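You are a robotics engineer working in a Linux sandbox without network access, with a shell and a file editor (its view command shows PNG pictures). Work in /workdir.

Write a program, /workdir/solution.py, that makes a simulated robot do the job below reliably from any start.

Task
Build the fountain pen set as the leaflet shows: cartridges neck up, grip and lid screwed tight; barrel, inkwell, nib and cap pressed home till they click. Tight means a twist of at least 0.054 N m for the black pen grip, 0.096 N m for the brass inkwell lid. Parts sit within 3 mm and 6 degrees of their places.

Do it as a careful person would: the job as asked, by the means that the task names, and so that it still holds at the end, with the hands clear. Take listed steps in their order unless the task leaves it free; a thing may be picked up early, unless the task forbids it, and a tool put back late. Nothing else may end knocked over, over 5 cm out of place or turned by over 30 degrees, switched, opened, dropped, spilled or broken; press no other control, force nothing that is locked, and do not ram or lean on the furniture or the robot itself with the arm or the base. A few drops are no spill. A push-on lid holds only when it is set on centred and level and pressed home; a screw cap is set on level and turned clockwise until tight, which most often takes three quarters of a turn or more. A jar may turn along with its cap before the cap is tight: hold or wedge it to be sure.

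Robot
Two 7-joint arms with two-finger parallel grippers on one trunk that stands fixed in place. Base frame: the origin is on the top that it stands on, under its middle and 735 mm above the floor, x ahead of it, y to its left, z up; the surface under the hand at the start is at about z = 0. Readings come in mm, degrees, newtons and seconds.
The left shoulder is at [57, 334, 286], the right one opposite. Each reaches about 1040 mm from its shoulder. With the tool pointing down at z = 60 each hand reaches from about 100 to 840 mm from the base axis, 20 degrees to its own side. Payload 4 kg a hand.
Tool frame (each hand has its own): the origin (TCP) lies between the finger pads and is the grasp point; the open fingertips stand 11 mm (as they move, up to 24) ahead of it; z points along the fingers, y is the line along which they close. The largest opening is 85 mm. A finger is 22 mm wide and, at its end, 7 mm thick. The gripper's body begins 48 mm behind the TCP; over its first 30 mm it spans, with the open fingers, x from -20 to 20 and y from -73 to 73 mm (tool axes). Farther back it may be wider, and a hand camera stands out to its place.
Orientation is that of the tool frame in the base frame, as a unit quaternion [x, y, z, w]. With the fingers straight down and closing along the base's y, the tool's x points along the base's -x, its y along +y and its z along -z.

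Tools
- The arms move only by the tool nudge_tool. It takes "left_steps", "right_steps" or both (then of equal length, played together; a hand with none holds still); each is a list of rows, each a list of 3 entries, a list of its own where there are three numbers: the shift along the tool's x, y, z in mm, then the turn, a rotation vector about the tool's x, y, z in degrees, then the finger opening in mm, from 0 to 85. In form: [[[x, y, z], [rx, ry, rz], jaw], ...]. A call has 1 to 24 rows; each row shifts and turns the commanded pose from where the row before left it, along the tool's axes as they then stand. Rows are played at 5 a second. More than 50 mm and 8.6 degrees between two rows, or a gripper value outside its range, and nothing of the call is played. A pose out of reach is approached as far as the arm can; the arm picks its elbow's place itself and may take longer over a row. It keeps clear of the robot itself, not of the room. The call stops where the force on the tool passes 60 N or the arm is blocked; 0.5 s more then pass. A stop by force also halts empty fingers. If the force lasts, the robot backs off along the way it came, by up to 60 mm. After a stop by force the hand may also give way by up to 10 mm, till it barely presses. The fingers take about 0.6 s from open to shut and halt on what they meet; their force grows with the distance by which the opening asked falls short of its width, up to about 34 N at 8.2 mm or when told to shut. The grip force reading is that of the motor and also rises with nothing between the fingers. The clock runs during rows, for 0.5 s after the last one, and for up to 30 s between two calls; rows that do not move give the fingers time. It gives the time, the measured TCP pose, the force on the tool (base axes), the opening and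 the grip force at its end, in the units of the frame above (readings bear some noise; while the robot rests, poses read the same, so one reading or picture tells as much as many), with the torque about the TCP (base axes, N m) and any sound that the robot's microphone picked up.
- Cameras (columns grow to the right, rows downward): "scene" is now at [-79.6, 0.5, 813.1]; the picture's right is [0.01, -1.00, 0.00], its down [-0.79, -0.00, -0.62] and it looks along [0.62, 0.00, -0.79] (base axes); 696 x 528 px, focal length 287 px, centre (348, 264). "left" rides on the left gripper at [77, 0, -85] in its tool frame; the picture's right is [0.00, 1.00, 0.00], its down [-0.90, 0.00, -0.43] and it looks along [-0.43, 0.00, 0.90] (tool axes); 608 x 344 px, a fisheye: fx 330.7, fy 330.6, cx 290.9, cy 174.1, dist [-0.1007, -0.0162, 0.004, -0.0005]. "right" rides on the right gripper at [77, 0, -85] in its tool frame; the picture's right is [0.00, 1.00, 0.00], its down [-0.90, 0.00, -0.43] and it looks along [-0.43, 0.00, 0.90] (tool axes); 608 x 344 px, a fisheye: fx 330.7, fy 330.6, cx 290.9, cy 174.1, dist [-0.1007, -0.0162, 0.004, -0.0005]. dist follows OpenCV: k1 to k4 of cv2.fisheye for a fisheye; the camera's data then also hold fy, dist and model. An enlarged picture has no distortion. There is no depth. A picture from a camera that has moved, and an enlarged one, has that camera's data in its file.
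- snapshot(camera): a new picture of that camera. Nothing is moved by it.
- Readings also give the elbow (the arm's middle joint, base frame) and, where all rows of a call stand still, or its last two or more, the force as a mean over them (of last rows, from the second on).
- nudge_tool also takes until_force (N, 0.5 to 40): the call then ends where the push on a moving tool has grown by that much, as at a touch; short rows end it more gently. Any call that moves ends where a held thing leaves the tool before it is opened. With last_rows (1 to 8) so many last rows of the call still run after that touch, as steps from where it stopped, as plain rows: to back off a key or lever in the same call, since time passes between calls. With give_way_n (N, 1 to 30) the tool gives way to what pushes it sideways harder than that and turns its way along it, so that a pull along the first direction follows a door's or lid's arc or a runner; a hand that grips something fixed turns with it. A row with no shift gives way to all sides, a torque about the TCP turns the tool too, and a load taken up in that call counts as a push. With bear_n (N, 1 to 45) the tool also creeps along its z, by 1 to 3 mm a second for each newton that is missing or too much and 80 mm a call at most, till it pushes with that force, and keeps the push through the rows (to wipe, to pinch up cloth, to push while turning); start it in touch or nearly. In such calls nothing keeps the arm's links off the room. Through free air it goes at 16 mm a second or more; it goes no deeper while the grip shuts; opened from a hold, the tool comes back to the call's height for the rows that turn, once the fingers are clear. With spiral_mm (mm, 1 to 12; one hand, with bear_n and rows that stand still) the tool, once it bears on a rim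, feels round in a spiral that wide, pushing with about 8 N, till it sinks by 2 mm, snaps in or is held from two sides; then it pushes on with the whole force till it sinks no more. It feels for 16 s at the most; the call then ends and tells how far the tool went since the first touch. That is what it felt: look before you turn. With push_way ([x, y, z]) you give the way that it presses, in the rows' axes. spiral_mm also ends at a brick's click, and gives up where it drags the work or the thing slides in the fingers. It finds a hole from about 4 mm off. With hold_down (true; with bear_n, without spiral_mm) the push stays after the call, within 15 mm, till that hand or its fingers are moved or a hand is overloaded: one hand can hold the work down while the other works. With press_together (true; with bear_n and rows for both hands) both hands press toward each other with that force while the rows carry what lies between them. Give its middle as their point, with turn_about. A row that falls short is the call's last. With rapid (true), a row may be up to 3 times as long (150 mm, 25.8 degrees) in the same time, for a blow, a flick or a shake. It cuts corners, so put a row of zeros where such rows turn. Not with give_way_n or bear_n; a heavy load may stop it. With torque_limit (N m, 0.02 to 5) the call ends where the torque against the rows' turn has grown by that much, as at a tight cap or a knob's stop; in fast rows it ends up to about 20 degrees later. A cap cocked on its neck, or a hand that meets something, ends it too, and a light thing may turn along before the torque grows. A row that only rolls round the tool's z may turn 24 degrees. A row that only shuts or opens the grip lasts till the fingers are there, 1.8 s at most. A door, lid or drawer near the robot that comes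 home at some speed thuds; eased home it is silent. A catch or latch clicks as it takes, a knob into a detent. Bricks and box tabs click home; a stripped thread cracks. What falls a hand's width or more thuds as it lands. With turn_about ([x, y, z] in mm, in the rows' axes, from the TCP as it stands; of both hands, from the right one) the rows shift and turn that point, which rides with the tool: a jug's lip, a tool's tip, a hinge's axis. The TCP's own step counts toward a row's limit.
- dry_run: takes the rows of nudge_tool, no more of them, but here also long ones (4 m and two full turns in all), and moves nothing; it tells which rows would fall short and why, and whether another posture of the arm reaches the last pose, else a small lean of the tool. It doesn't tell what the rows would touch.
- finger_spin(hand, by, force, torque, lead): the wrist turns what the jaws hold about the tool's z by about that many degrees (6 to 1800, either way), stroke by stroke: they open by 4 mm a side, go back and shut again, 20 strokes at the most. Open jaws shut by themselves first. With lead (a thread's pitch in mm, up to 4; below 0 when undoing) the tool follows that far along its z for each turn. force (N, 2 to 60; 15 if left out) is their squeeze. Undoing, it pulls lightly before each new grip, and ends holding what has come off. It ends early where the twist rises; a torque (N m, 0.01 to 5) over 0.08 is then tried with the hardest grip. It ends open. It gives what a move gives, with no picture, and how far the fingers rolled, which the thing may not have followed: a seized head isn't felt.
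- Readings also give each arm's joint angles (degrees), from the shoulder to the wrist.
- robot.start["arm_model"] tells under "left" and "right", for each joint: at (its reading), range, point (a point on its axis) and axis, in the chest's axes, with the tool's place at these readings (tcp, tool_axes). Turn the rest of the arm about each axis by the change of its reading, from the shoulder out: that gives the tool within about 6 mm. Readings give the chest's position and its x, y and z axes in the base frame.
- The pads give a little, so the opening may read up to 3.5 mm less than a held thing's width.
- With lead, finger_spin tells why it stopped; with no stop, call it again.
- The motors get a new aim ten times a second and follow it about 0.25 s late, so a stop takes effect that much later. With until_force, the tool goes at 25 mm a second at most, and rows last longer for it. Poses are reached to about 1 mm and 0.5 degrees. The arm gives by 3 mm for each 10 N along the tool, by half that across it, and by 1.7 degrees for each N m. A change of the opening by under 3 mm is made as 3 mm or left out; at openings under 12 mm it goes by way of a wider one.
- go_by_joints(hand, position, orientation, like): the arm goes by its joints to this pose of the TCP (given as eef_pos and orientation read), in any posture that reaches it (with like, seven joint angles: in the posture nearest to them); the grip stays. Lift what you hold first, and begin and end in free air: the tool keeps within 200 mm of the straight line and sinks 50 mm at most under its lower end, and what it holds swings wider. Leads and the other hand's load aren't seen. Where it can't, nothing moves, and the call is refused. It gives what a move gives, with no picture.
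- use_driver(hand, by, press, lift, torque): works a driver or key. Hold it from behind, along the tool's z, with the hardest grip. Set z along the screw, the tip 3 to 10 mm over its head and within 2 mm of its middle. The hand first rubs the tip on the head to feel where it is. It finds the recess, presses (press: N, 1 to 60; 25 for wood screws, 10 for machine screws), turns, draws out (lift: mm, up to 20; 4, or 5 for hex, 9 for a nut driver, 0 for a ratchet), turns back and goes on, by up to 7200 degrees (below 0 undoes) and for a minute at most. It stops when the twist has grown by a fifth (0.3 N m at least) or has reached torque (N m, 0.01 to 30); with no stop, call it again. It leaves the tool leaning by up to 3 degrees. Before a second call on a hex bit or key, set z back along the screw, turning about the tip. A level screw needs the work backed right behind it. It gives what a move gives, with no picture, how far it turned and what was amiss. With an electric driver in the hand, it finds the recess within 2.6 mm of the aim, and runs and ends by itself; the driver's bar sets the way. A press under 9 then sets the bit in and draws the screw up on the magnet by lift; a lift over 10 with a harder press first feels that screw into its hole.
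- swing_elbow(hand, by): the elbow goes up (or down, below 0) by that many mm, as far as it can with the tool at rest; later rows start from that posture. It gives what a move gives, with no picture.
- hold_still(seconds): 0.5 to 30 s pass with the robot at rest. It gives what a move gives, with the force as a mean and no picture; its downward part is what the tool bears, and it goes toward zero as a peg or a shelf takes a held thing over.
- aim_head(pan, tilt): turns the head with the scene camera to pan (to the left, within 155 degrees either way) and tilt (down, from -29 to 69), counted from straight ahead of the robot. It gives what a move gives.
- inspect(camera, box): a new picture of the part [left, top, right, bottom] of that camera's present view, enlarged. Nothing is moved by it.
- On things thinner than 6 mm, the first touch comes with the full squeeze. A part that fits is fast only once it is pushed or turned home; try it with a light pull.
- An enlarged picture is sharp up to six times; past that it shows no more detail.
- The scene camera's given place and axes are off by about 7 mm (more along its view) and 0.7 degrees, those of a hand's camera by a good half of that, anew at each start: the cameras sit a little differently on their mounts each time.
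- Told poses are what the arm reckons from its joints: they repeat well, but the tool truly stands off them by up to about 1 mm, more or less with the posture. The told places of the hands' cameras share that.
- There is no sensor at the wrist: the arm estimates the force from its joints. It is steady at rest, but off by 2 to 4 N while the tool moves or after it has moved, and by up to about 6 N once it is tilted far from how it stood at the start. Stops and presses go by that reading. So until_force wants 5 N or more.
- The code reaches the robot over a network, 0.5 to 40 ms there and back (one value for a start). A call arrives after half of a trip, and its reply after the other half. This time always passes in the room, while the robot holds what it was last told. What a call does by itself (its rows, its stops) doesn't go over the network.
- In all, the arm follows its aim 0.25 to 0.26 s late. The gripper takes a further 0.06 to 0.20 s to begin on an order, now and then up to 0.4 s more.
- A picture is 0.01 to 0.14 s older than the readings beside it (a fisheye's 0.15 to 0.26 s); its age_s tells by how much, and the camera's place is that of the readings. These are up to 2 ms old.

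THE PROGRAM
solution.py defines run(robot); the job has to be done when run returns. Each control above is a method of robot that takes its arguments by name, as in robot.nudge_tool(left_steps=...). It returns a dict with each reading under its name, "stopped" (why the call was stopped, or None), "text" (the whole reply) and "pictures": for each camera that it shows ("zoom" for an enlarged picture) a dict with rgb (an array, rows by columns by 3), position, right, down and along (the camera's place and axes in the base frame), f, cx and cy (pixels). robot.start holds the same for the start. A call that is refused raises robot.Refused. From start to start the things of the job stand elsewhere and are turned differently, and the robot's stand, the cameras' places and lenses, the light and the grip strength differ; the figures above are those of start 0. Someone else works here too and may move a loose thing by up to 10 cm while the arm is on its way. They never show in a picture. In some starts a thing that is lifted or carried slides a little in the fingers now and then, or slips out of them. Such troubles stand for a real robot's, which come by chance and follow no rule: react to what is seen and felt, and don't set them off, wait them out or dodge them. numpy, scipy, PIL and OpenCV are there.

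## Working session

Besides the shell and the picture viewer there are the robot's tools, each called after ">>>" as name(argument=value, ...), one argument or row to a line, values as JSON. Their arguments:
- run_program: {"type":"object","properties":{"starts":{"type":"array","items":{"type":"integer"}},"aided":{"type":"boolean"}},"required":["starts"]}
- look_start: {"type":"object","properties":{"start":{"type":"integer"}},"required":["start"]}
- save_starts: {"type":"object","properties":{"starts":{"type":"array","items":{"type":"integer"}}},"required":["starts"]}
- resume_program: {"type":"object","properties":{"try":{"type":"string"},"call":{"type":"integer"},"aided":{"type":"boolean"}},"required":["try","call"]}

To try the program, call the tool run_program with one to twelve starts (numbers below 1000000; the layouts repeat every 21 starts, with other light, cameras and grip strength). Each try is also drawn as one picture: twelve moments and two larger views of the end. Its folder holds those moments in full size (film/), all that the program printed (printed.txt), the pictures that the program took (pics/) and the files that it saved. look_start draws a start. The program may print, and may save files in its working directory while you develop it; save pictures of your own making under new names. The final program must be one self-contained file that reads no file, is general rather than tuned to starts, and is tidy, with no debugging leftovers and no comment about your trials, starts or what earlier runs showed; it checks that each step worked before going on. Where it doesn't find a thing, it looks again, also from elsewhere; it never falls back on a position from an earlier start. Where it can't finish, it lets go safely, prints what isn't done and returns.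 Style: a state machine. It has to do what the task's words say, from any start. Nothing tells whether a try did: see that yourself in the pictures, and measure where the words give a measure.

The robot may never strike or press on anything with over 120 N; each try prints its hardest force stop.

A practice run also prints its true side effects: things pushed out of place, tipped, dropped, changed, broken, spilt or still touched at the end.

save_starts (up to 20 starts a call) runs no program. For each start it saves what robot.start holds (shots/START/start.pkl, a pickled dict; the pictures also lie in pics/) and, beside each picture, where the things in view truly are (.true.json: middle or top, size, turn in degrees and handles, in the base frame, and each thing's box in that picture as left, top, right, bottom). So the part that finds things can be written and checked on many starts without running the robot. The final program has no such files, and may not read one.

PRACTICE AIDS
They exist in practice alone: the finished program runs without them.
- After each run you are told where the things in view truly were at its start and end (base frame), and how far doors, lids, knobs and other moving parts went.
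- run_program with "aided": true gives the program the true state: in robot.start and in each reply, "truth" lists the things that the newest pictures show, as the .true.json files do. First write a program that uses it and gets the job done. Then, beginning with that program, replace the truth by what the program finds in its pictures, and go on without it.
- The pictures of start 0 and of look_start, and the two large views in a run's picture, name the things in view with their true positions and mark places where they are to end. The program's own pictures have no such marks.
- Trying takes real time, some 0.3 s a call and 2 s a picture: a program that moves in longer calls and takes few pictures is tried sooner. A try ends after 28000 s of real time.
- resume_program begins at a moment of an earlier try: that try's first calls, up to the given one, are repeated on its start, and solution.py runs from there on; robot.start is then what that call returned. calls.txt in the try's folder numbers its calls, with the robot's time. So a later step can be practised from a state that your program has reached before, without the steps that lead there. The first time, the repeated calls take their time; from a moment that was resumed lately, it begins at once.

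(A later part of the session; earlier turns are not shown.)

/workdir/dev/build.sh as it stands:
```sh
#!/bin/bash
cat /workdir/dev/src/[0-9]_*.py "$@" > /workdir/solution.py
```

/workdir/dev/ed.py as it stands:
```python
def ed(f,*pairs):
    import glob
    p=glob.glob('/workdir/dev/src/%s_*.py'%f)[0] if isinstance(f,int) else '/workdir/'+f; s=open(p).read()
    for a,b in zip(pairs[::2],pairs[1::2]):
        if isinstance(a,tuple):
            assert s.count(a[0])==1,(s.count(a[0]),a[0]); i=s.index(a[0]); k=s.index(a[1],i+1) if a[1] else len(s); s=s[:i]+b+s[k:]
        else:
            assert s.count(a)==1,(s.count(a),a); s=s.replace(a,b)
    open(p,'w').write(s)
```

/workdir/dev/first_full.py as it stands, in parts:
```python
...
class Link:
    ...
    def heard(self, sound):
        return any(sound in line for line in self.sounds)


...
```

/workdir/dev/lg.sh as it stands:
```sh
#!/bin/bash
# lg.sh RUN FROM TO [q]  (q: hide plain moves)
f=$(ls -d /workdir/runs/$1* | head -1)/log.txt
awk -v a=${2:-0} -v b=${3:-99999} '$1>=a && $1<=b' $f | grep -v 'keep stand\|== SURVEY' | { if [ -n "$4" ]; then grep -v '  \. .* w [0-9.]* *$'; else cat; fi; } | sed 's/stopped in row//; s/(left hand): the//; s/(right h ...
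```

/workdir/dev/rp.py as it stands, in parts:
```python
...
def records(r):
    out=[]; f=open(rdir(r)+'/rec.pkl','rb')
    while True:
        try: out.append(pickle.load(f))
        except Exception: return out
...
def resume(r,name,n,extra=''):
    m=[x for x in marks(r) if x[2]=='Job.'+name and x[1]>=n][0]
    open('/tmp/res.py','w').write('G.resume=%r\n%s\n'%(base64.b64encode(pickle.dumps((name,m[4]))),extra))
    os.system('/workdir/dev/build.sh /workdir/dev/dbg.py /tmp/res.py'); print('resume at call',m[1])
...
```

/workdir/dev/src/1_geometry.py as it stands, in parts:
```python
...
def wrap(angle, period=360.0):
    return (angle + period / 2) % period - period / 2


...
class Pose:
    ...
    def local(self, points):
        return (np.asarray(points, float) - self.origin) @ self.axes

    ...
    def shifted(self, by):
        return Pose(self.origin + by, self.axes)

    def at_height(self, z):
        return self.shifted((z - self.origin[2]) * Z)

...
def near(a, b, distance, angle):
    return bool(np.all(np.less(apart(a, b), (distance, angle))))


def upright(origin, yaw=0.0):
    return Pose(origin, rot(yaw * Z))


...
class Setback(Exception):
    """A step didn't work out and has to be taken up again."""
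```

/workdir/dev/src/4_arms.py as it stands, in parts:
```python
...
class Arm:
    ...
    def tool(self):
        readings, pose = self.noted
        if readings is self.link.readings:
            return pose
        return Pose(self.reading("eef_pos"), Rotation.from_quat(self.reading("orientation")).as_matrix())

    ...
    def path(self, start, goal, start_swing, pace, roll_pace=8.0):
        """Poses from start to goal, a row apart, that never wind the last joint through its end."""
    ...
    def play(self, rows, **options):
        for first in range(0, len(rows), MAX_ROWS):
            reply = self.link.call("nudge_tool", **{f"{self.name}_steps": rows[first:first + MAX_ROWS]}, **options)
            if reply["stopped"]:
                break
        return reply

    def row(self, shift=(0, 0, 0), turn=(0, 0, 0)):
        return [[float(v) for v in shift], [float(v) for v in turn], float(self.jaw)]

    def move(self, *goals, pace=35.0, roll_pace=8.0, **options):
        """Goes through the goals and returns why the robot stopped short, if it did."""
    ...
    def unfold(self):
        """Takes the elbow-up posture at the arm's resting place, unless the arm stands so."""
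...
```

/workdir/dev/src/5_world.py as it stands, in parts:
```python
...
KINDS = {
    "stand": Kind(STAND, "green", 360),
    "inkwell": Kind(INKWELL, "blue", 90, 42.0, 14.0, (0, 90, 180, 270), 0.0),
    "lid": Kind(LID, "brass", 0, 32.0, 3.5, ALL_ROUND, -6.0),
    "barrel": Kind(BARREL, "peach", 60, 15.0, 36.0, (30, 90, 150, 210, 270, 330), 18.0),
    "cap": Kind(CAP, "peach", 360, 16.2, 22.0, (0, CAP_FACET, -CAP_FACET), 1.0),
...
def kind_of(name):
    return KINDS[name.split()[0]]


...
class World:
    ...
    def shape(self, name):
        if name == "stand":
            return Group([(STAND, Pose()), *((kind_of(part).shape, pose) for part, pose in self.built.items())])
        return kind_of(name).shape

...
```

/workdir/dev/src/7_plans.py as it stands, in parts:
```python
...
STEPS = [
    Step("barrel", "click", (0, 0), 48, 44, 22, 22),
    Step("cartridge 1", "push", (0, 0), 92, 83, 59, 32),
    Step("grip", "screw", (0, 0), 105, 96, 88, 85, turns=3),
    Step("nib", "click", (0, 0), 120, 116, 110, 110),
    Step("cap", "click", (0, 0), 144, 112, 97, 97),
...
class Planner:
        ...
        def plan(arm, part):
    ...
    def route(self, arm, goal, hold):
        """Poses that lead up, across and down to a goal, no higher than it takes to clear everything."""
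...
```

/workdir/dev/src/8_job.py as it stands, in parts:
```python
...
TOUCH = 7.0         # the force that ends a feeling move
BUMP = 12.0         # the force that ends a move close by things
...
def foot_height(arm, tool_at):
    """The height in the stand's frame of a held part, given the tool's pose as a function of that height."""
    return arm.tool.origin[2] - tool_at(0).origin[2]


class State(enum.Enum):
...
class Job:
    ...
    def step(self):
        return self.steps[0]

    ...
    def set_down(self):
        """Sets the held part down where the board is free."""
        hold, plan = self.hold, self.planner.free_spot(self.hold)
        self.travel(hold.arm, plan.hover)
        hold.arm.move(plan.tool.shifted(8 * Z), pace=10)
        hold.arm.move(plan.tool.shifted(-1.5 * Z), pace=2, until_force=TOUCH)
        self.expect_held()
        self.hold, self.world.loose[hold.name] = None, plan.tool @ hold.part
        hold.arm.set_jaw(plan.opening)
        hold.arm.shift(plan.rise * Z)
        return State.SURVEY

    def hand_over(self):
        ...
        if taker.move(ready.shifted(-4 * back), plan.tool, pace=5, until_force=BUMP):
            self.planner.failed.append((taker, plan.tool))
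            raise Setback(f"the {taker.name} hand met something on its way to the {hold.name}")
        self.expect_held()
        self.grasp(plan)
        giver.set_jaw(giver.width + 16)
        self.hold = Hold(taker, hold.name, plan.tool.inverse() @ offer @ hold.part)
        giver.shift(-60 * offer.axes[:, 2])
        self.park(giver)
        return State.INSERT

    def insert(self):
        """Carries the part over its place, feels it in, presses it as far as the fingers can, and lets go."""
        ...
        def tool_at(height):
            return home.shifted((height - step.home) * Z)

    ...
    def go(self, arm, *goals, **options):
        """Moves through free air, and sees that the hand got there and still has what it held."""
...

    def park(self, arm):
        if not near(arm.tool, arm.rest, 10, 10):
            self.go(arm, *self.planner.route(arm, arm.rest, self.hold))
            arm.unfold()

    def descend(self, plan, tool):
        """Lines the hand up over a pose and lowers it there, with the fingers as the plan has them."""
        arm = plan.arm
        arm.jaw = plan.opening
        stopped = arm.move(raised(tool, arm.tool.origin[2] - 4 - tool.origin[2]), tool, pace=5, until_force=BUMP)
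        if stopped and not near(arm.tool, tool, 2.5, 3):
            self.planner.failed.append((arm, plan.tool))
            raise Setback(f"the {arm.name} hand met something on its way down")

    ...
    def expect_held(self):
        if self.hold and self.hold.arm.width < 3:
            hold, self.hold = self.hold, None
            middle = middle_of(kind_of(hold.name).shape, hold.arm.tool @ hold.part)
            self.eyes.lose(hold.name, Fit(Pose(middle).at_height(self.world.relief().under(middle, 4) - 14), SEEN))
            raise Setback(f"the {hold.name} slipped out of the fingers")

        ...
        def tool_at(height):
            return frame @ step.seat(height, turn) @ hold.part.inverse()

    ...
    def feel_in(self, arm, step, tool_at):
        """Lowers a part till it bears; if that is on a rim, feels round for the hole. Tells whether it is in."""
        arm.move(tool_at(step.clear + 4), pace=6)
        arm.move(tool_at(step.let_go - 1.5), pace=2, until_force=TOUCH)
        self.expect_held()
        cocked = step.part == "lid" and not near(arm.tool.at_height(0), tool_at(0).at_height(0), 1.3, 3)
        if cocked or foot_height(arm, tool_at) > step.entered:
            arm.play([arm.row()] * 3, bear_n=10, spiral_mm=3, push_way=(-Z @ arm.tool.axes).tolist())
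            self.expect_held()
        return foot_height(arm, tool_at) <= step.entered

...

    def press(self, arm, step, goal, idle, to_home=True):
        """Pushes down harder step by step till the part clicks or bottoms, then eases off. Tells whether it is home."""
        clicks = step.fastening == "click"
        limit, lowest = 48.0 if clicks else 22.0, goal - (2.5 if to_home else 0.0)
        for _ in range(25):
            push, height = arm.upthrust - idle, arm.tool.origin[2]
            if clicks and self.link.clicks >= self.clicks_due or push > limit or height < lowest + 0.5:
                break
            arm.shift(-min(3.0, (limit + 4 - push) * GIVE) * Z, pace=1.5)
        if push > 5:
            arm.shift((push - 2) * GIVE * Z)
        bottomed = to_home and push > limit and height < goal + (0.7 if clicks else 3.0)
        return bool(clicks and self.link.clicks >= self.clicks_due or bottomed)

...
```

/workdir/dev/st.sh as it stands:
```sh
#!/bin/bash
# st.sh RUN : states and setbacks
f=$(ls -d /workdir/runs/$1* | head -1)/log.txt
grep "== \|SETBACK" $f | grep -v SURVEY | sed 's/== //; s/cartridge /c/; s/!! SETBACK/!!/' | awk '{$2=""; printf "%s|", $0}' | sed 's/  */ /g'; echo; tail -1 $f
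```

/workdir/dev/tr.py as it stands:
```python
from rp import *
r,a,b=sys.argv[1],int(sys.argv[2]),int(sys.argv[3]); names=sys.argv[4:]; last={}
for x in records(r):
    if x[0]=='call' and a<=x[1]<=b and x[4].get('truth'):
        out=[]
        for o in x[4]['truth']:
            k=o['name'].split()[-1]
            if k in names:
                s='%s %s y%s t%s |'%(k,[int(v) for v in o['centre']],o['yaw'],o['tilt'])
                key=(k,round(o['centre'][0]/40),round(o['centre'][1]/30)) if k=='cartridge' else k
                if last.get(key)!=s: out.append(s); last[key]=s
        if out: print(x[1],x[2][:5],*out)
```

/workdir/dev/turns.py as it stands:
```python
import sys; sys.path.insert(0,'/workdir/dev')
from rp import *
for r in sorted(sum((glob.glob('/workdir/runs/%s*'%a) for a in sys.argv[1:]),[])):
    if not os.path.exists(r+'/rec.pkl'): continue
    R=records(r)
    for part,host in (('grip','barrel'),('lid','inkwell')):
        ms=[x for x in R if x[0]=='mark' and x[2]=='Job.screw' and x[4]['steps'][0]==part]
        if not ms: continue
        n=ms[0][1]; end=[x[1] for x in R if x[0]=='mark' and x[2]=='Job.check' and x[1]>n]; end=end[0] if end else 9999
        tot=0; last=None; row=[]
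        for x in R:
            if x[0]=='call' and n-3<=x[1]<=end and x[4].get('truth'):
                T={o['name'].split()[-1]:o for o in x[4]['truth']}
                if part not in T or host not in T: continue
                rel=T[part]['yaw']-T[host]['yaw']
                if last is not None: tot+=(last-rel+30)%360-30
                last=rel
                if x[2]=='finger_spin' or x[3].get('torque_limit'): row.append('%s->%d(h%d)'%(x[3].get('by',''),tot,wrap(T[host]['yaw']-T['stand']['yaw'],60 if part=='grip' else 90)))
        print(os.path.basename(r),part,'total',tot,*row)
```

View /tmp/a.png

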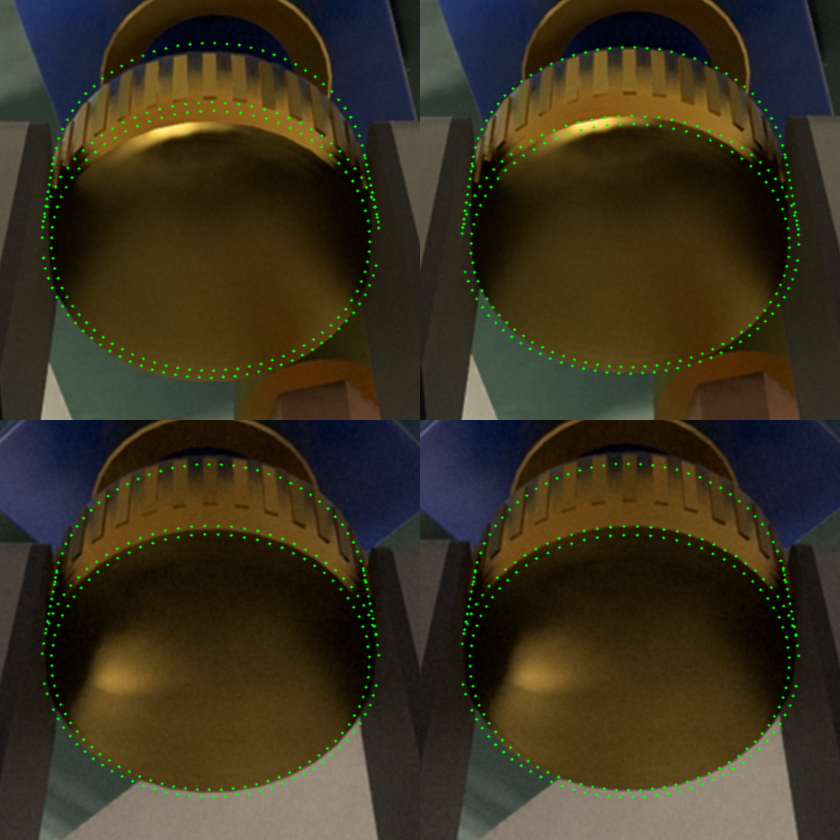

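```bash
cd /workdir/dev && cat > /tmp/e.py <<'EOF'
from ed import ed
ed(8, ('''        arm.move(tool_at(step.clear + 4), pace=6)''', '''    def press('''), '''        arm.move(tool_at(step.clear + 4), pace=5, until_force=BUMP)
        arm.move(tool_at(step.let_go - 1.5), pace=2, until_force=TOUCH)
        self.expect_held()
        touch, clicks, lid = foot_height(arm, tool_at), self.link.clicks, step.part == "lid"
        cocked = lid and not near(arm.tool.at_height(0), tool_at(0).at_height(0), 1.3, 3)
        if cocked or touch > step.entered:
            arm.play([arm.row()] * 3, bear_n=10, spiral_mm=3, push_way=(-Z @ arm.tool.axes).tolist())
            self.expect_held()
        foot = foot_height(arm, tool_at)
        caught = lid and (foot < touch - 3 or self.link.clicks < clicks)  # only a lid on its thread tugs at the inkwell
        return foot <= step.entered or caught

    def withdraw(self, arm, height, idle):
        """Lifts the held part, unless something else would come along. Tells whether it is lifted."""
        seat, clicks = arm.tool, self.link.clicks
        for goal in (seat.shifted(10 * Z), seat.at_height(height)):
            self.go(arm, goal, pace=5)
            if idle - arm.upthrust > TOUCH or self.link.clicks < clicks:
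                arm.move(seat, pace=2, until_force=BUMP)
                return False
        return True

''', ('''    def park(self, arm):''', '''    def descend('''), '''    def park(self, arm):
        if near(arm.tool, arm.rest, 10, 10):
            return
        stopped = arm.move(*self.planner.route(arm, arm.rest, self.hold))
        self.expect_held()
        if stopped:
            raise Setback(f"the {arm.name} hand didn't get out of the way: {stopped}")
        if arm.tool.origin[2] < arm.rest.origin[2] - 30:
            self.go(arm, arm.tool.at_height(arm.rest.origin[2]))
        arm.unfold()
        self.expect_held()

''')
EOF
PYTHONPATH=. python /tmp/e.py; ./lg.sh 042 470 490 | head -30; python - <<'EOF'
from rp import *
R=records('042'); c={x[1]:x for x in R if x[0]=='call'}
for n in (421,428,461,462,463,464): print(n,c[n][4]['right_joint angles'], [l for l in c[n][4]['text'].splitlines() if 'short' in l or 'reach' in l])
EOF
```

```text
 470 896 r 2 [ 249.4 -675. 290.2] F [ 1.9 -2.3 -3.3] w 31.6 
 470 896 !! SETBACK the right hand didn't get to its goal: it fell short
 470 896 == RECOVER lid
 471 896 r 2 [ 249.9 -676.3 290. ] F [ 2.6 -3.4 -2.6] w 31.6 
 472 897 r 2 [ 249.8 -677.2 290.4] F [ 3. -2.5 -2.7] w 31.6 
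 472 897 !! SETBACK the right hand didn't get to its goal: it fell short
 472 897 == RECOVER lid
 473 898 r 2 [ 250.8 -679.7 290.2] F [ 3.3 -0.3 -2. ] w 31.6 
 474 899 r 2 [ 250.7 -680.8 290.3] F [ 3.1 -0.6 -2.7] w 31.6 
 474 899 !! SETBACK the right hand didn't get to its goal: it fell short
 474 899 == RECOVER lid
 475 899 r 2 [ 250.7 -682.6 290.3] F [ 2.6 -1.6 -2.2] w 31.6 
 476 900 r 2 [ 250.9 -683.6 289.7] F [ 1.7 -1.6 -2.6] w 31.6 
 476 900 !! SETBACK the right hand didn't get to its goal: it fell short
 476 900 == FINISH lid
 476 900 == SET_DOWN lid
 477 905 r 20 [280.1 -41.2 80.8] F [ 1.2 -0.3 -4.2] w 31.6 
 478 906 r 1 [277.4 -41.6 83.5] F [ 1.4 -1.1 -4.4] w 31.6 
 479 907 r 5 [283. -33.4 64.4] F [ 8.5 1.7 45.3] w 31.6 
 480 908 r 17 {'uf': 7.0} [283.1 -33.7 64.6] F [ 2.8 -2.4 1.1] w 31.6 3 TOUCH 
 481 910 r 3 [283.1 -33.7 64.5] F [ 2.8 -1.7 -0.3] w 47.7 
 482 911 r 4 [282.2 -33.4 112.8] F [ 2.5 -1.7 -0.8] w 47.7 
 483 916 r 21 [ 255.1 -663.3 277.4] F [ 2.2 -0.3 -0.3] w 47.7 
 484 916 r 3 [ 255.6 -665.7 278.7] F [ 2.5 -1.9 0. ] w 47.7 
 484 916 !! SETBACK the right hand didn't get to its goal: it fell short
 484 916 END cpu 18
421 [-33.6, 81.0, -34.5, 126.9, -73.3, 50.4, 100.7] []
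428 [49.6, 68.0, -66.8, 59.3, -120.8, -82.6, 146.6] []
461 [57.0, 73.8, -67.4, 39.2, -122.2, -98.2, 155.8] []
462 [-84.9, 60.3, -131.4, 120.1, -137.3, -107.1, 145.7] []
463 [-100.1, 67.2, -122.6, 96.0, -118.5, -117.6, 175.4] ['right hand out of reach, approached as far as the arm can: row 6 (row 6: joint 6, 7 at its end (1 is at the shoulder); short by 8.0 mm and 0.0 degrees)']
464 [-100.2, 67.4, -122.5, 95.9, -118.2, -117.4, 175.4] ['right hand out of reach, approached as far as the arm can: row 1 (row 1: joint 6, 7 at its end (1 is at the shoulder); short by 24.0 mm and 1.0 degrees)']
```

```bash
cd /workdir/dev && cat > /tmp/e.py <<'EOF'
from ed import ed
ed(8, '''        hold.arm.move(plan.tool.shifted(8 * Z), pace=10)
''', '''        hold.arm.move(plan.tool.shifted(8 * Z), pace=5, until_force=BUMP)
''', '''        self.park(giver)
        return State.INSERT''', '''        self.park(giver)
        if hold.slant > 120:  # a hand that comes from the level may flip its wrist
            self.park(taker)
        return State.INSERT''')
EOF
PYTHONPATH=. python /tmp/e.py; python -c "
from rp import *
resume('041_start12','screw',567,'G.stop=lambda s,n: s.steps[0].part==\"cartridge 2\"')"
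```

```text
resume at call 567
```

>>> resume_program(
  try="041_start12",
  call=567,
  aided=true,
)

```text
start 12: the program ran to its end; ended at 1458 s after 178 calls; force stops 0; side effects: none; picture: runs/043_start12/film.png
truly, at the start (base frame, mm): green marble stand middle [243.0, 209.0, 33.0], turned -96.0 degrees; ink cartridge middle [227.0, -197.0, 46.0], turned -90.0 degrees; ink cartridge middle [226.0, -242.0, 46.0], turned -90.0 degrees; ink cartridge middle [226.0, -287.0, 46.0], turned -90.0 degrees; six-sided pen barrel middle [368.0, 29.0, 44.0], turned -90.0 degrees; black pen grip middle [436.0, -195.0, 16.0], turned -37.0 degrees; gold pen nib middle [369.0, 139.0, 30.0], turned -90.0 degrees; peach pen cap middle [333.0, 202.0, 17.0], turned 109.0 degrees; blue inkwell middle [303.0, -172.0, 29.0], turned -65.0 degrees; brass inkwell lid middle [237.0, -350.0, 16.0], turned 117.0 degrees; pen set leaflet middle [566.0, -47.0, 133.0], turned -90.0 degrees; cream craft board middle [298.0, -41.0, 12.0], turned -90.0 degrees
truly, at the end (base frame, mm): green marble stand middle [247.0, 214.0, 33.0], turned -94.0 degrees; six-sided pen barrel middle [247.0, 214.0, 66.0], turned -34.0 degrees; black pen grip middle [247.0, 214.0, 112.0], turned 165.0 degrees; peach pen cap middle [247.0, 212.0, 134.0], turned -91.0 degrees; blue inkwell middle [251.0, 272.0, 43.0], turned -4.0 degrees; brass inkwell lid middle [251.0, 272.0, 62.0], turned -107.0 degrees; orange t-shirt middle [211.0, 537.0, 38.0], its own corners (two of the hem, then the upper outer ends) [[138.0, 537.0, 1.0], [210.0, 551.0, 1.0], [264.0, 444.0, 1.0], [162.0, 622.0, 1.0]], the middle of its top edge [290.0, 528.0, 7.0], 19% lying open; cream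 craft board middle [298.0, -41.0, 12.0], turned -90.0 degrees
SCREW: the lid isn't on the stand
EXAMINE: the lid is nowhere in sight
The lid is in place.
dev stop
```

```bash
cd /workdir/dev && ./st.sh 043; ./lg.sh 043 567 760 q | cut -c1-150 | head -70; python turns.py 043
```

```text
567 SCREW lid|572 !! the lid isn't on the stand|572 RECOVER lid|581 EXAMINE lid|598 PICK lid|603 SET_DOWN lid|613 PICK lid|618 EXAMINE lid|624 !! the lid is nowhere in sight|624 RECOVER lid|630 PICK lid|642 HAND_OVER lid|656 INSERT lid|665 SCREW lid|742 CHECK lid|
 745  1458 END cpu 70
 567 0 == SCREW lid
 567 0 plan strokes 90.0 right at [248.3 265.8 80.9] swing 56 lean 0 cost 15.9 open 42
 572 1106 host off stand [0.3 0.1 0. ] [ 0.5 0.6 -0.3]
 572 1106 seated lid 0.30 None
 572 1106 !! SETBACK the lid isn't on the stand
 572 1106 == RECOVER lid
 581 1119 keep lid 0.41 [310.9 265.6 9.1] err [ 7.9 3.6 -9.4] tilt 0/116 yaw 0.0/-108.0
 581 1119 survey cpu 3
 581 1119 == EXAMINE lid
 589 1137 fit_freely lid [250.8 270.4 65.3] 0.36 err [-52.9 6.1 23.8] tilt 21/116 yaw 158.7/-108.0 cpu 17
 598 1177 fit_freely lid [310.9 265.6 15.6] 0.77 err [2. 0.7 1. ] tilt 63/116 yaw -0.6/-108.0 cpu 16
 598 1177 keep lid 0.77 [299.2 262.7 23.1] err [2. 0.7 1. ] tilt 63/116 yaw -0.6/-108.0
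 598 1177 == PICK lid
 598 1177 plan pick left at [314.4 262.6 46.2] swing 15 lean 0 cost 11.1 open 48 ASIDE
 603 1205 == SET_DOWN lid
 613 1220 keep lid 0.48 [258.2 -19.8 24.9] err [-1.7 -5.9 9. ] tilt 90/180 yaw -39.0/178.0
 613 1220 keep lid 0.78 [267.2 -18.2 9.1] err [ 2.2 -0.2 -0.4] tilt 0/180 yaw 0.0/178.0
 613 1220 == PICK lid
 613 1220 plan pick left at [270.5 -18.2 37.4] swing 54 lean 8 cost 2.9 open 48
 618 1230 keep lid 0.00 [259.7 -22.8 9.1] err [-77.3 -1.8 -0.4] tilt 0/180 yaw 0.0/175.0
 618 1230 == EXAMINE lid
 624 1238 fit_freely lid [263.3 -23.9 25. ] 0.04 err [-53.1 -5.8 26.4] tilt 37/180 yaw 142.2/175.0 cpu 17
 624 1238 !! SETBACK the lid is nowhere in sight
 624 1238 == RECOVER lid
 630 1267 keep lid 0.78 [339.7 -21.5 9.1] err [ 2.7 -0.5 -0.4] tilt 0/180 yaw 0.0/175.0
 630 1267 == PICK lid
 630 1267 plan pick left at [339.7 -24.8 37.4] swing -35 lean 8 cost 3.0 open 48
 635 1277 keep lid 0.83 [337.2 -21. 22.1] err [ 0.2 0. -0.4] tilt 180/180 yaw -90.0/175.0
 635 1277 plan pick left at [337.2 -21. 40.5] swing -38 lean 0 cost 5.4 open 48
 638 1281 keep lid 0.73 [337.3 -20.9 22.1] err [ 0.3 0.1 -0.4] tilt 180/180 yaw -90.0/175.0
 638 1281 plan pick left at [337.3 -20.9 40.5] swing -38 lean 0 cost 5.0 open 48
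 642 1290 == HAND_OVER lid
 642 1290 plan pass [350. 0. 130.] right at [350. -45.3 130. ] swing 4 lean 90 cost 4.9 open 48
 645 1295 in_hand lid 0.76 moved [-0.3 -0.1 0.1] [0.2 0.1 0. ] err [-0.6 -0.2 -0.7] tilt 90/91 yaw -89.8/-180.0 
 645 1295 plan pass [349.3 0.8 128.8] right at [349.5 -44.6 128.2] swing 4 lean 90 cost 4.9 open 48
 648 1302 offered lid 0.77 moved [0.7 1. 0.8] [-1. 0.8 0. ] err [-1.7 0.1 0.1] tilt 89/91 yaw -90.7/-180.0
 648 1302 plan pass [349.3 0.8 128.8] right at [348.1 -45.3 129.3] swing 3 lean 89 cost 4.6 open 48
 656 1334 == INSERT lid
 661 1344 in_hand lid 0.66 moved [ 0.1 0. -0.1] [ 0.1 -0.6 0. ] err [-1.1 -1.3 -0.2] tilt 1/1 yaw 71.6/-107.0 
 661 1344 host off stand [ 0.5 -0.6 0. ] [-0.1 -0.2 -0.6]
 663 1348 feel_in True foot 49.9
 665 1352 == SCREW lid
 665 1352 plan strokes 45.0 right at [250.5 270.9 80.9] swing 14 lean 0 cost 24.9 open 42
 668 1354 host off stand [ 0.8 -0.3 0.1] [ 0.4 1.1 -0.1]
 668 1354 seated lid 0.78 proud 4.4 err [-1.3 -1.6 -1.1] tilt 1/0 yaw -93.7/-107.0
 739 1452 r 24 {'torque_limit': 0.22} [250.1 270.6 80.3] F [ 1.7 -0.4 0.3] w 32.5 4 torque grew by the amount asked; th 
 742 1455 == CHECK lid
 745 1458 host off stand [ 1.1 -0.3 0. ] [ 0.8 1.3 -0.5]
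 745 1458 seated lid 0.76 proud 0.4 err [-1.3 -1.4 -1. ] tilt 2/0 yaw -94.2/-107.0
 745 1458 END cpu 70
043_start12 lid total 1079.0 ->1078(h-1)
```

```bash
cd /workdir/dev && cat turns.py; grep -h "heard" ../runs/041_start12/log.txt ../runs/043_start12/log.txt | awk '$1>300' | sed 's/.*\[.heard/heard/' | paste -sd' ' ; grep -h "heard" ../runs/041_start12/log.txt ../runs/043_start12/log.txt | awk '$1>300 {print $1}' | paste -sd' '; python tr.py 043 600 745 inkwell lid stand | tail -8; python tr.py 041_start12 325 570 inkwell stand | tail
```

```text
import sys; sys.path.insert(0,'/workdir/dev')
from rp import *
for r in sorted(sum((glob.glob('/workdir/runs/%s*'%a) for a in sys.argv[1:]),[])):
    if not os.path.exists(r+'/rec.pkl'): continue
    R=records(r)
    for part,host in (('grip','barrel'),('lid','inkwell')):
        ms=[x for x in R if x[0]=='mark' and x[2]=='Job.screw' and x[4]['steps'][0]==part]
        if not ms: continue
        n=ms[0][1]; end=[x[1] for x in R if x[0]=='mark' and x[2]=='Job.check' and x[1]>n]; end=end[0] if end else 9999
        tot=0; last=None; row=[]
        for x in R:
            if x[0]=='call' and n-3<=x[1]<=end and x[4].get('truth'):
                T={o['name'].split()[-1]:o for o in x[4]['truth']}
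                if part not in T or host not in T: continue
                rel=T[part]['yaw']-T[host]['yaw']
                if last is not None: tot+=(last-rel+30)%360-30
                last=rel
                if x[2]=='finger_spin' or x[3].get('torque_limit'): row.append('%s->%d(h%d)'%(x[3].get('by',''),tot,wrap(T[host]['yaw']-T['stand']['yaw'],60 if part=='grip' else 90)))
        print(os.path.basename(r),part,'total',tot,*row)
heard: snap'] heard: thud']
339 358
730 nudge inkwell [251, 272, 44] y-3.0 t1 | lid [250, 272, 62] y-62.0 t1 |
731 nudge inkwell [251, 272, 43] y-5.0 t1 | lid [251, 272, 62] y-107.0 t1 |
732 nudge inkwell [251, 272, 43] y-5.0 t0 | lid [251, 272, 62] y-107.0 t0 |
734 nudge lid [251, 272, 62] y-106.0 t0 |
735 nudge lid [251, 272, 62] y-108.0 t0 |
738 nudge inkwell [251, 272, 43] y-4.0 t1 | lid [250, 272, 62] y-106.0 t1 |
739 nudge inkwell [251, 272, 43] y-5.0 t1 | lid [251, 272, 62] y-107.0 t1 |
740 nudge inkwell [251, 272, 43] y-4.0 t0 | lid [251, 272, 62] y-107.0 t0 |
325 inspe stand [243, 209, 33] y-96.0 t0 | inkwell [305, -172, 29] y-64.0 t0 |
327 nudge inkwell [304, -171, 29] y-64.0 t0 |
328 nudge inkwell [305, -172, 40] y-64.0 t1 |
329 nudge inkwell [304, -171, 72] y-64.0 t0 |
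330 nudge inkwell [248, 267, 67] y-6.0 t0 |
333 nudge inkwell [249, 266, 55] y-6.0 t0 |
334 nudge inkwell [249, 267, 43] y-6.0 t0 |
339 nudge inkwell [249, 267, 42] y-6.0 t0 |
```

```bash
cd /workdir/dev && python tr.py 041_start12 339 575 inkwell | head -20; ./lg.sh 043 661 742 | awk 'NR<16 || NR>72' | cut -c1-140; python - <<'EOF'
from rp import *
R=records('043')
for x in R:
    if x[0]=='call' and x[4].get('truth') and x[1] in (572,661,668,700,735,742,745):
        print(x[1],[(o['name'].split()[-1],o['foot_top_z']) for o in x[4]['truth'] if o['name'].split()[-1] in('stand','inkwell','lid','cap')])
EOF
```

```text
339 nudge inkwell [249, 267, 42] y-6.0 t0 |
 661 1344 in_hand lid 0.66 moved [ 0.1 0. -0.1] [ 0.1 -0.6 0. ] err [-1.1 -1.3 -0.2] tilt 1/1 yaw 71.6/-107.0 
 661 1344 host off stand [ 0.5 -0.6 0. ] [-0.1 -0.2 -0.6]
 662 1346 r 3 {'uf': 12.0} [250.5 270.6 93.2] F [ 2.1 -0.6 -2.5] w 31.6 
 663 1348 r 5 {'uf': 7.0} [250.5 271.1 85.7] F [ 3.9 -3.8 2.9] w 31.6 
 663 1348 feel_in True foot 49.9
 664 1350 r 3 [250.5 271.2 85.8] F [ 3.5 -3. -1.3] w 40.0 
 665 1352 r 2 [250.3 271.1 108.3] F [ 0.5 -2.2 -0.1] w 40.0 
 665 1352 == SCREW lid
 665 1352 plan strokes 45.0 right at [250.5 270.9 80.9] swing 14 lean 0 cost 24.9 open 42
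 666 1352 r 2 [249.8 271.2 111. ] F [ 3.4 -1. -1.4] w 42.8 
 668 1354 host off stand [ 0.8 -0.3 0.1] [ 0.4 1.1 -0.1]
 668 1354 seated lid 0.78 proud 4.4 err [-1.3 -1.6 -1.1] tilt 1/0 yaw -93.7/-107.0
 669 1356 r 6 {'uf': 12.0} [250.6 270.8 85.1] F [ 3.4 -1.6 -1.6] w 42.8 
 670 1358 r 3 [250.9 270.8 85. ] F [ 2.9 -1. -0.3] w 32.5 
 671 1359 r 3 [250.4 271.5 84.7] F [ 3.7 -1.8 2.1] w 32.5 
 729 1436 r 3 [249.4 270.4 80.8] F [ 3. -1.3 0.1] w 41.9 
 730 1438 r 3 [249.8 270.4 81.1] F [ 2.2 -1.9 -0.2] w 31.6 
 731 1440 r 12 [249.3 271.3 80.7] F [ 1.1 0.7 -0.4] w 31.6 
 732 1442 r 3 [249.2 270.3 79.4] F [ 1.1 -1.8 -1. ] w 41.9 
 733 1443 r 3 [250.5 271.2 81.4] F [ 2.1 -1.7 -2.1] w 41.9 
 734 1444 r 3 [250.5 271.2 81.5] F [ 3.7 -0.7 -1.6] w 32.5 
 735 1447 r 8 [250.2 271. 81.1] F [ 1.1 -2. 1.6] w 32.5 
 736 1448 r 3 [250.2 271. 81. ] F [ 0.9 -1.6 0.2] w 41.9 
 737 1449 r 2 [250.3 270.1 80.4] F [ 2.5 -1.5 -0.3] w 41.9 
 738 1450 r 3 [249.9 270.1 80.4] F [ 3. -1.5 -0.8] w 32.5 
 739 1452 r 24 {'torque_limit': 0.22} [250.1 270.6 80.3] F [ 1.7 -0.4 0.3] w 32.5 4 torque grew by the amount asked; th 
 740 1453 r 3 [250.1 270.6 80.3] F [ 1.5 -0.5 0.2] w 41.5 
 741 1454 r 3 [250.1 270.6 80.3] F [ 1.5 -0.5 0.2] w 41.5 
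 742 1455 r 3 [250.3 270.2 111.7] F [ 4.1 -2.3 -1.6] w 41.5 
 742 1455 == CHECK lid
572 [('stand', [9.0, 57.0]), ('cap', [106.0, 161.0]), ('inkwell', [23.0, 63.0]), ('lid', [3.0, 47.0])]
661 [('stand', [9.0, 57.0]), ('cap', [106.0, 161.0]), ('inkwell', [23.0, 63.0]), ('lid', [78.0, 92.0])]
668 [('stand', [9.0, 57.0]), ('cap', [106.0, 161.0]), ('inkwell', [23.0, 63.0]), ('lid', [59.0, 72.0])]
700 [('stand', [9.0, 57.0]), ('cap', [106.0, 161.0]), ('inkwell', [23.0, 63.0]), ('lid', [57.0, 70.0])]
735 [('stand', [9.0, 57.0]), ('cap', [106.0, 161.0]), ('inkwell', [23.0, 64.0]), ('lid', [55.0, 69.0])]
742 [('stand', [9.0, 57.0]), ('cap', [106.0, 161.0]), ('inkwell', [23.0, 63.0]), ('lid', [55.0, 68.0])]
745 [('stand', [9.0, 57.0]), ('cap', [106.0, 161.0]), ('inkwell', [23.0, 63.0]), ('lid', [55.0, 68.0])]
```

```bash
cd /workdir/dev && ls ../runs/043_start12 && cat > ok.py <<'EOF'
"""ok.py RUNPREFIX: last truth of each part in the stand's frame (aided runs), screw totals, clicks"""
from rp import *
for r in sorted(sum((glob.glob('/workdir/runs/%s*'%a) for a in sys.argv[1:]),[])):
    if not os.path.exists(r+'/rec.pkl'): continue
    R=records(r); last={}; carts={}; first=None; heard=[]; fmax=0
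    for x in R:
        if x[0]!='call': continue
        heard+=[w for l in x[4].get('text','').splitlines() if l.startswith('heard') for w in l[6:].replace(',',' ').split()]
        for h in('left','right'): fmax=max(fmax,np.linalg.norm(x[4].get(h+'_force',[0])))
        T={o['name'].split()[-1]:o for o in x[4].get('truth') or []}
        if 'stand' in T: S=T['stand']; first=first or S
        if first is None: continue
        P=upright(S['centre'][:2]+[S['foot_top_z'][0]],S['yaw'])
        for o in x[4].get('truth') or []:
            k=o['name'].split()[-1]; p=P.local(o['centre'])
            if k=='cartridge':
                for st in STEPS:
                    if st.part.startswith(k) and np.linalg.norm(p[:2]-st.spot)<8: last[st.part]=(p,o['tilt'],o['yaw']-S['yaw'])
            elif k in KINDS: last[k]=(p,o['tilt'],o['yaw']-S['yaw'])
    out=[]
    for st in STEPS:
        if st.part not in last: out.append(st.part+' ??'); continue
        p,t,y=last[st.part]; k=kind_of(st.part); e=p-(*st.spot,st.home+k.shape.length/2); y=wrap(y,k.symmetry) if k.symmetry and st.part!='nib' else 0
        if np.linalg.norm(e)>1.9 or t>2 or abs(y)>3.5: out.append('%s e%s t%d y%d'%(st.part,e,t,y))
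    tots=[]
    for part,host in (('grip','barrel'),('lid','inkwell')):
        ms=[x for x in R if x[0]=='mark' and x[2]=='Job.screw' and x[4]['steps'][0]==part]
        if not ms: continue
        n=ms[0][1]; tot=0; l=None
        for x in R:
            if x[0]=='call' and n-3<=x[1] and x[4].get('truth'):
                T={o['name'].split()[-1]:o for o in x[4]['truth']}
                if part not in T or host not in T: continue
                rel=T[part]['yaw']-T[host]['yaw']
                if l is not None: tot+=(l-rel+30)%360-30
                l=rel
        tots.append(tot)
    print(os.path.basename(r),'totals',tots,{w:heard.count(w) for w in set(heard)},'Fmax %.0f'%fmax,'stand moved %.0f'%np.linalg.norm(np.subtract(S['centre'],first['centre'])),'|',*out)
EOF
python ok.py 038 041; ./build.sh dbg.py
```

```text
calls.txt
film
film.png
log.txt
pics
printed.txt
rec.pkl
solution.py
038_start10 totals [1080.0, 720.0] {'thud': 1, 'snap': 4} Fmax 26 stand moved 1 |
038_start11 totals [1072.0, -19.0] {'snap': 4} Fmax 27 stand moved 1 | lid e[12.4 -1.   4.5] t23 y0 cartridge 2 ?? cartridge 3 ??
038_start6 totals [1074.0] {'snap': 1} Fmax 25 stand moved 0 | nib e[ 180.9  -75.1 -106. ] t0 y0 cap e[ 265.1 -110.3 -116. ] t90 y-14 inkwell e[  81.4 -161.3  -13. ] t0 y-43 lid e[-134.2 -261.2  -44.5] t0 y0 cartridge 2 ?? cartridge 3 ??
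038_start8 totals [1072.0, 721.0] {'pop': 1, 'snap': 5} Fmax 26 stand moved 1 |
041_start12 totals [1077.0, 5989.0] {'thud': 2, 'snap': 4} Fmax 26 stand moved 0 | lid e[ 2.8 -0.8  8.5] t180 y0 cartridge 2 ?? cartridge 3 ??
041_start13 totals [1073.0, 720.0] {'thud': 3, 'snap': 4} Fmax 28 stand moved 1 |
041_start14 totals [1076.0, 720.0] {'thud': 3, 'pop': 1, 'snap': 5} Fmax 25 stand moved 6 |
```

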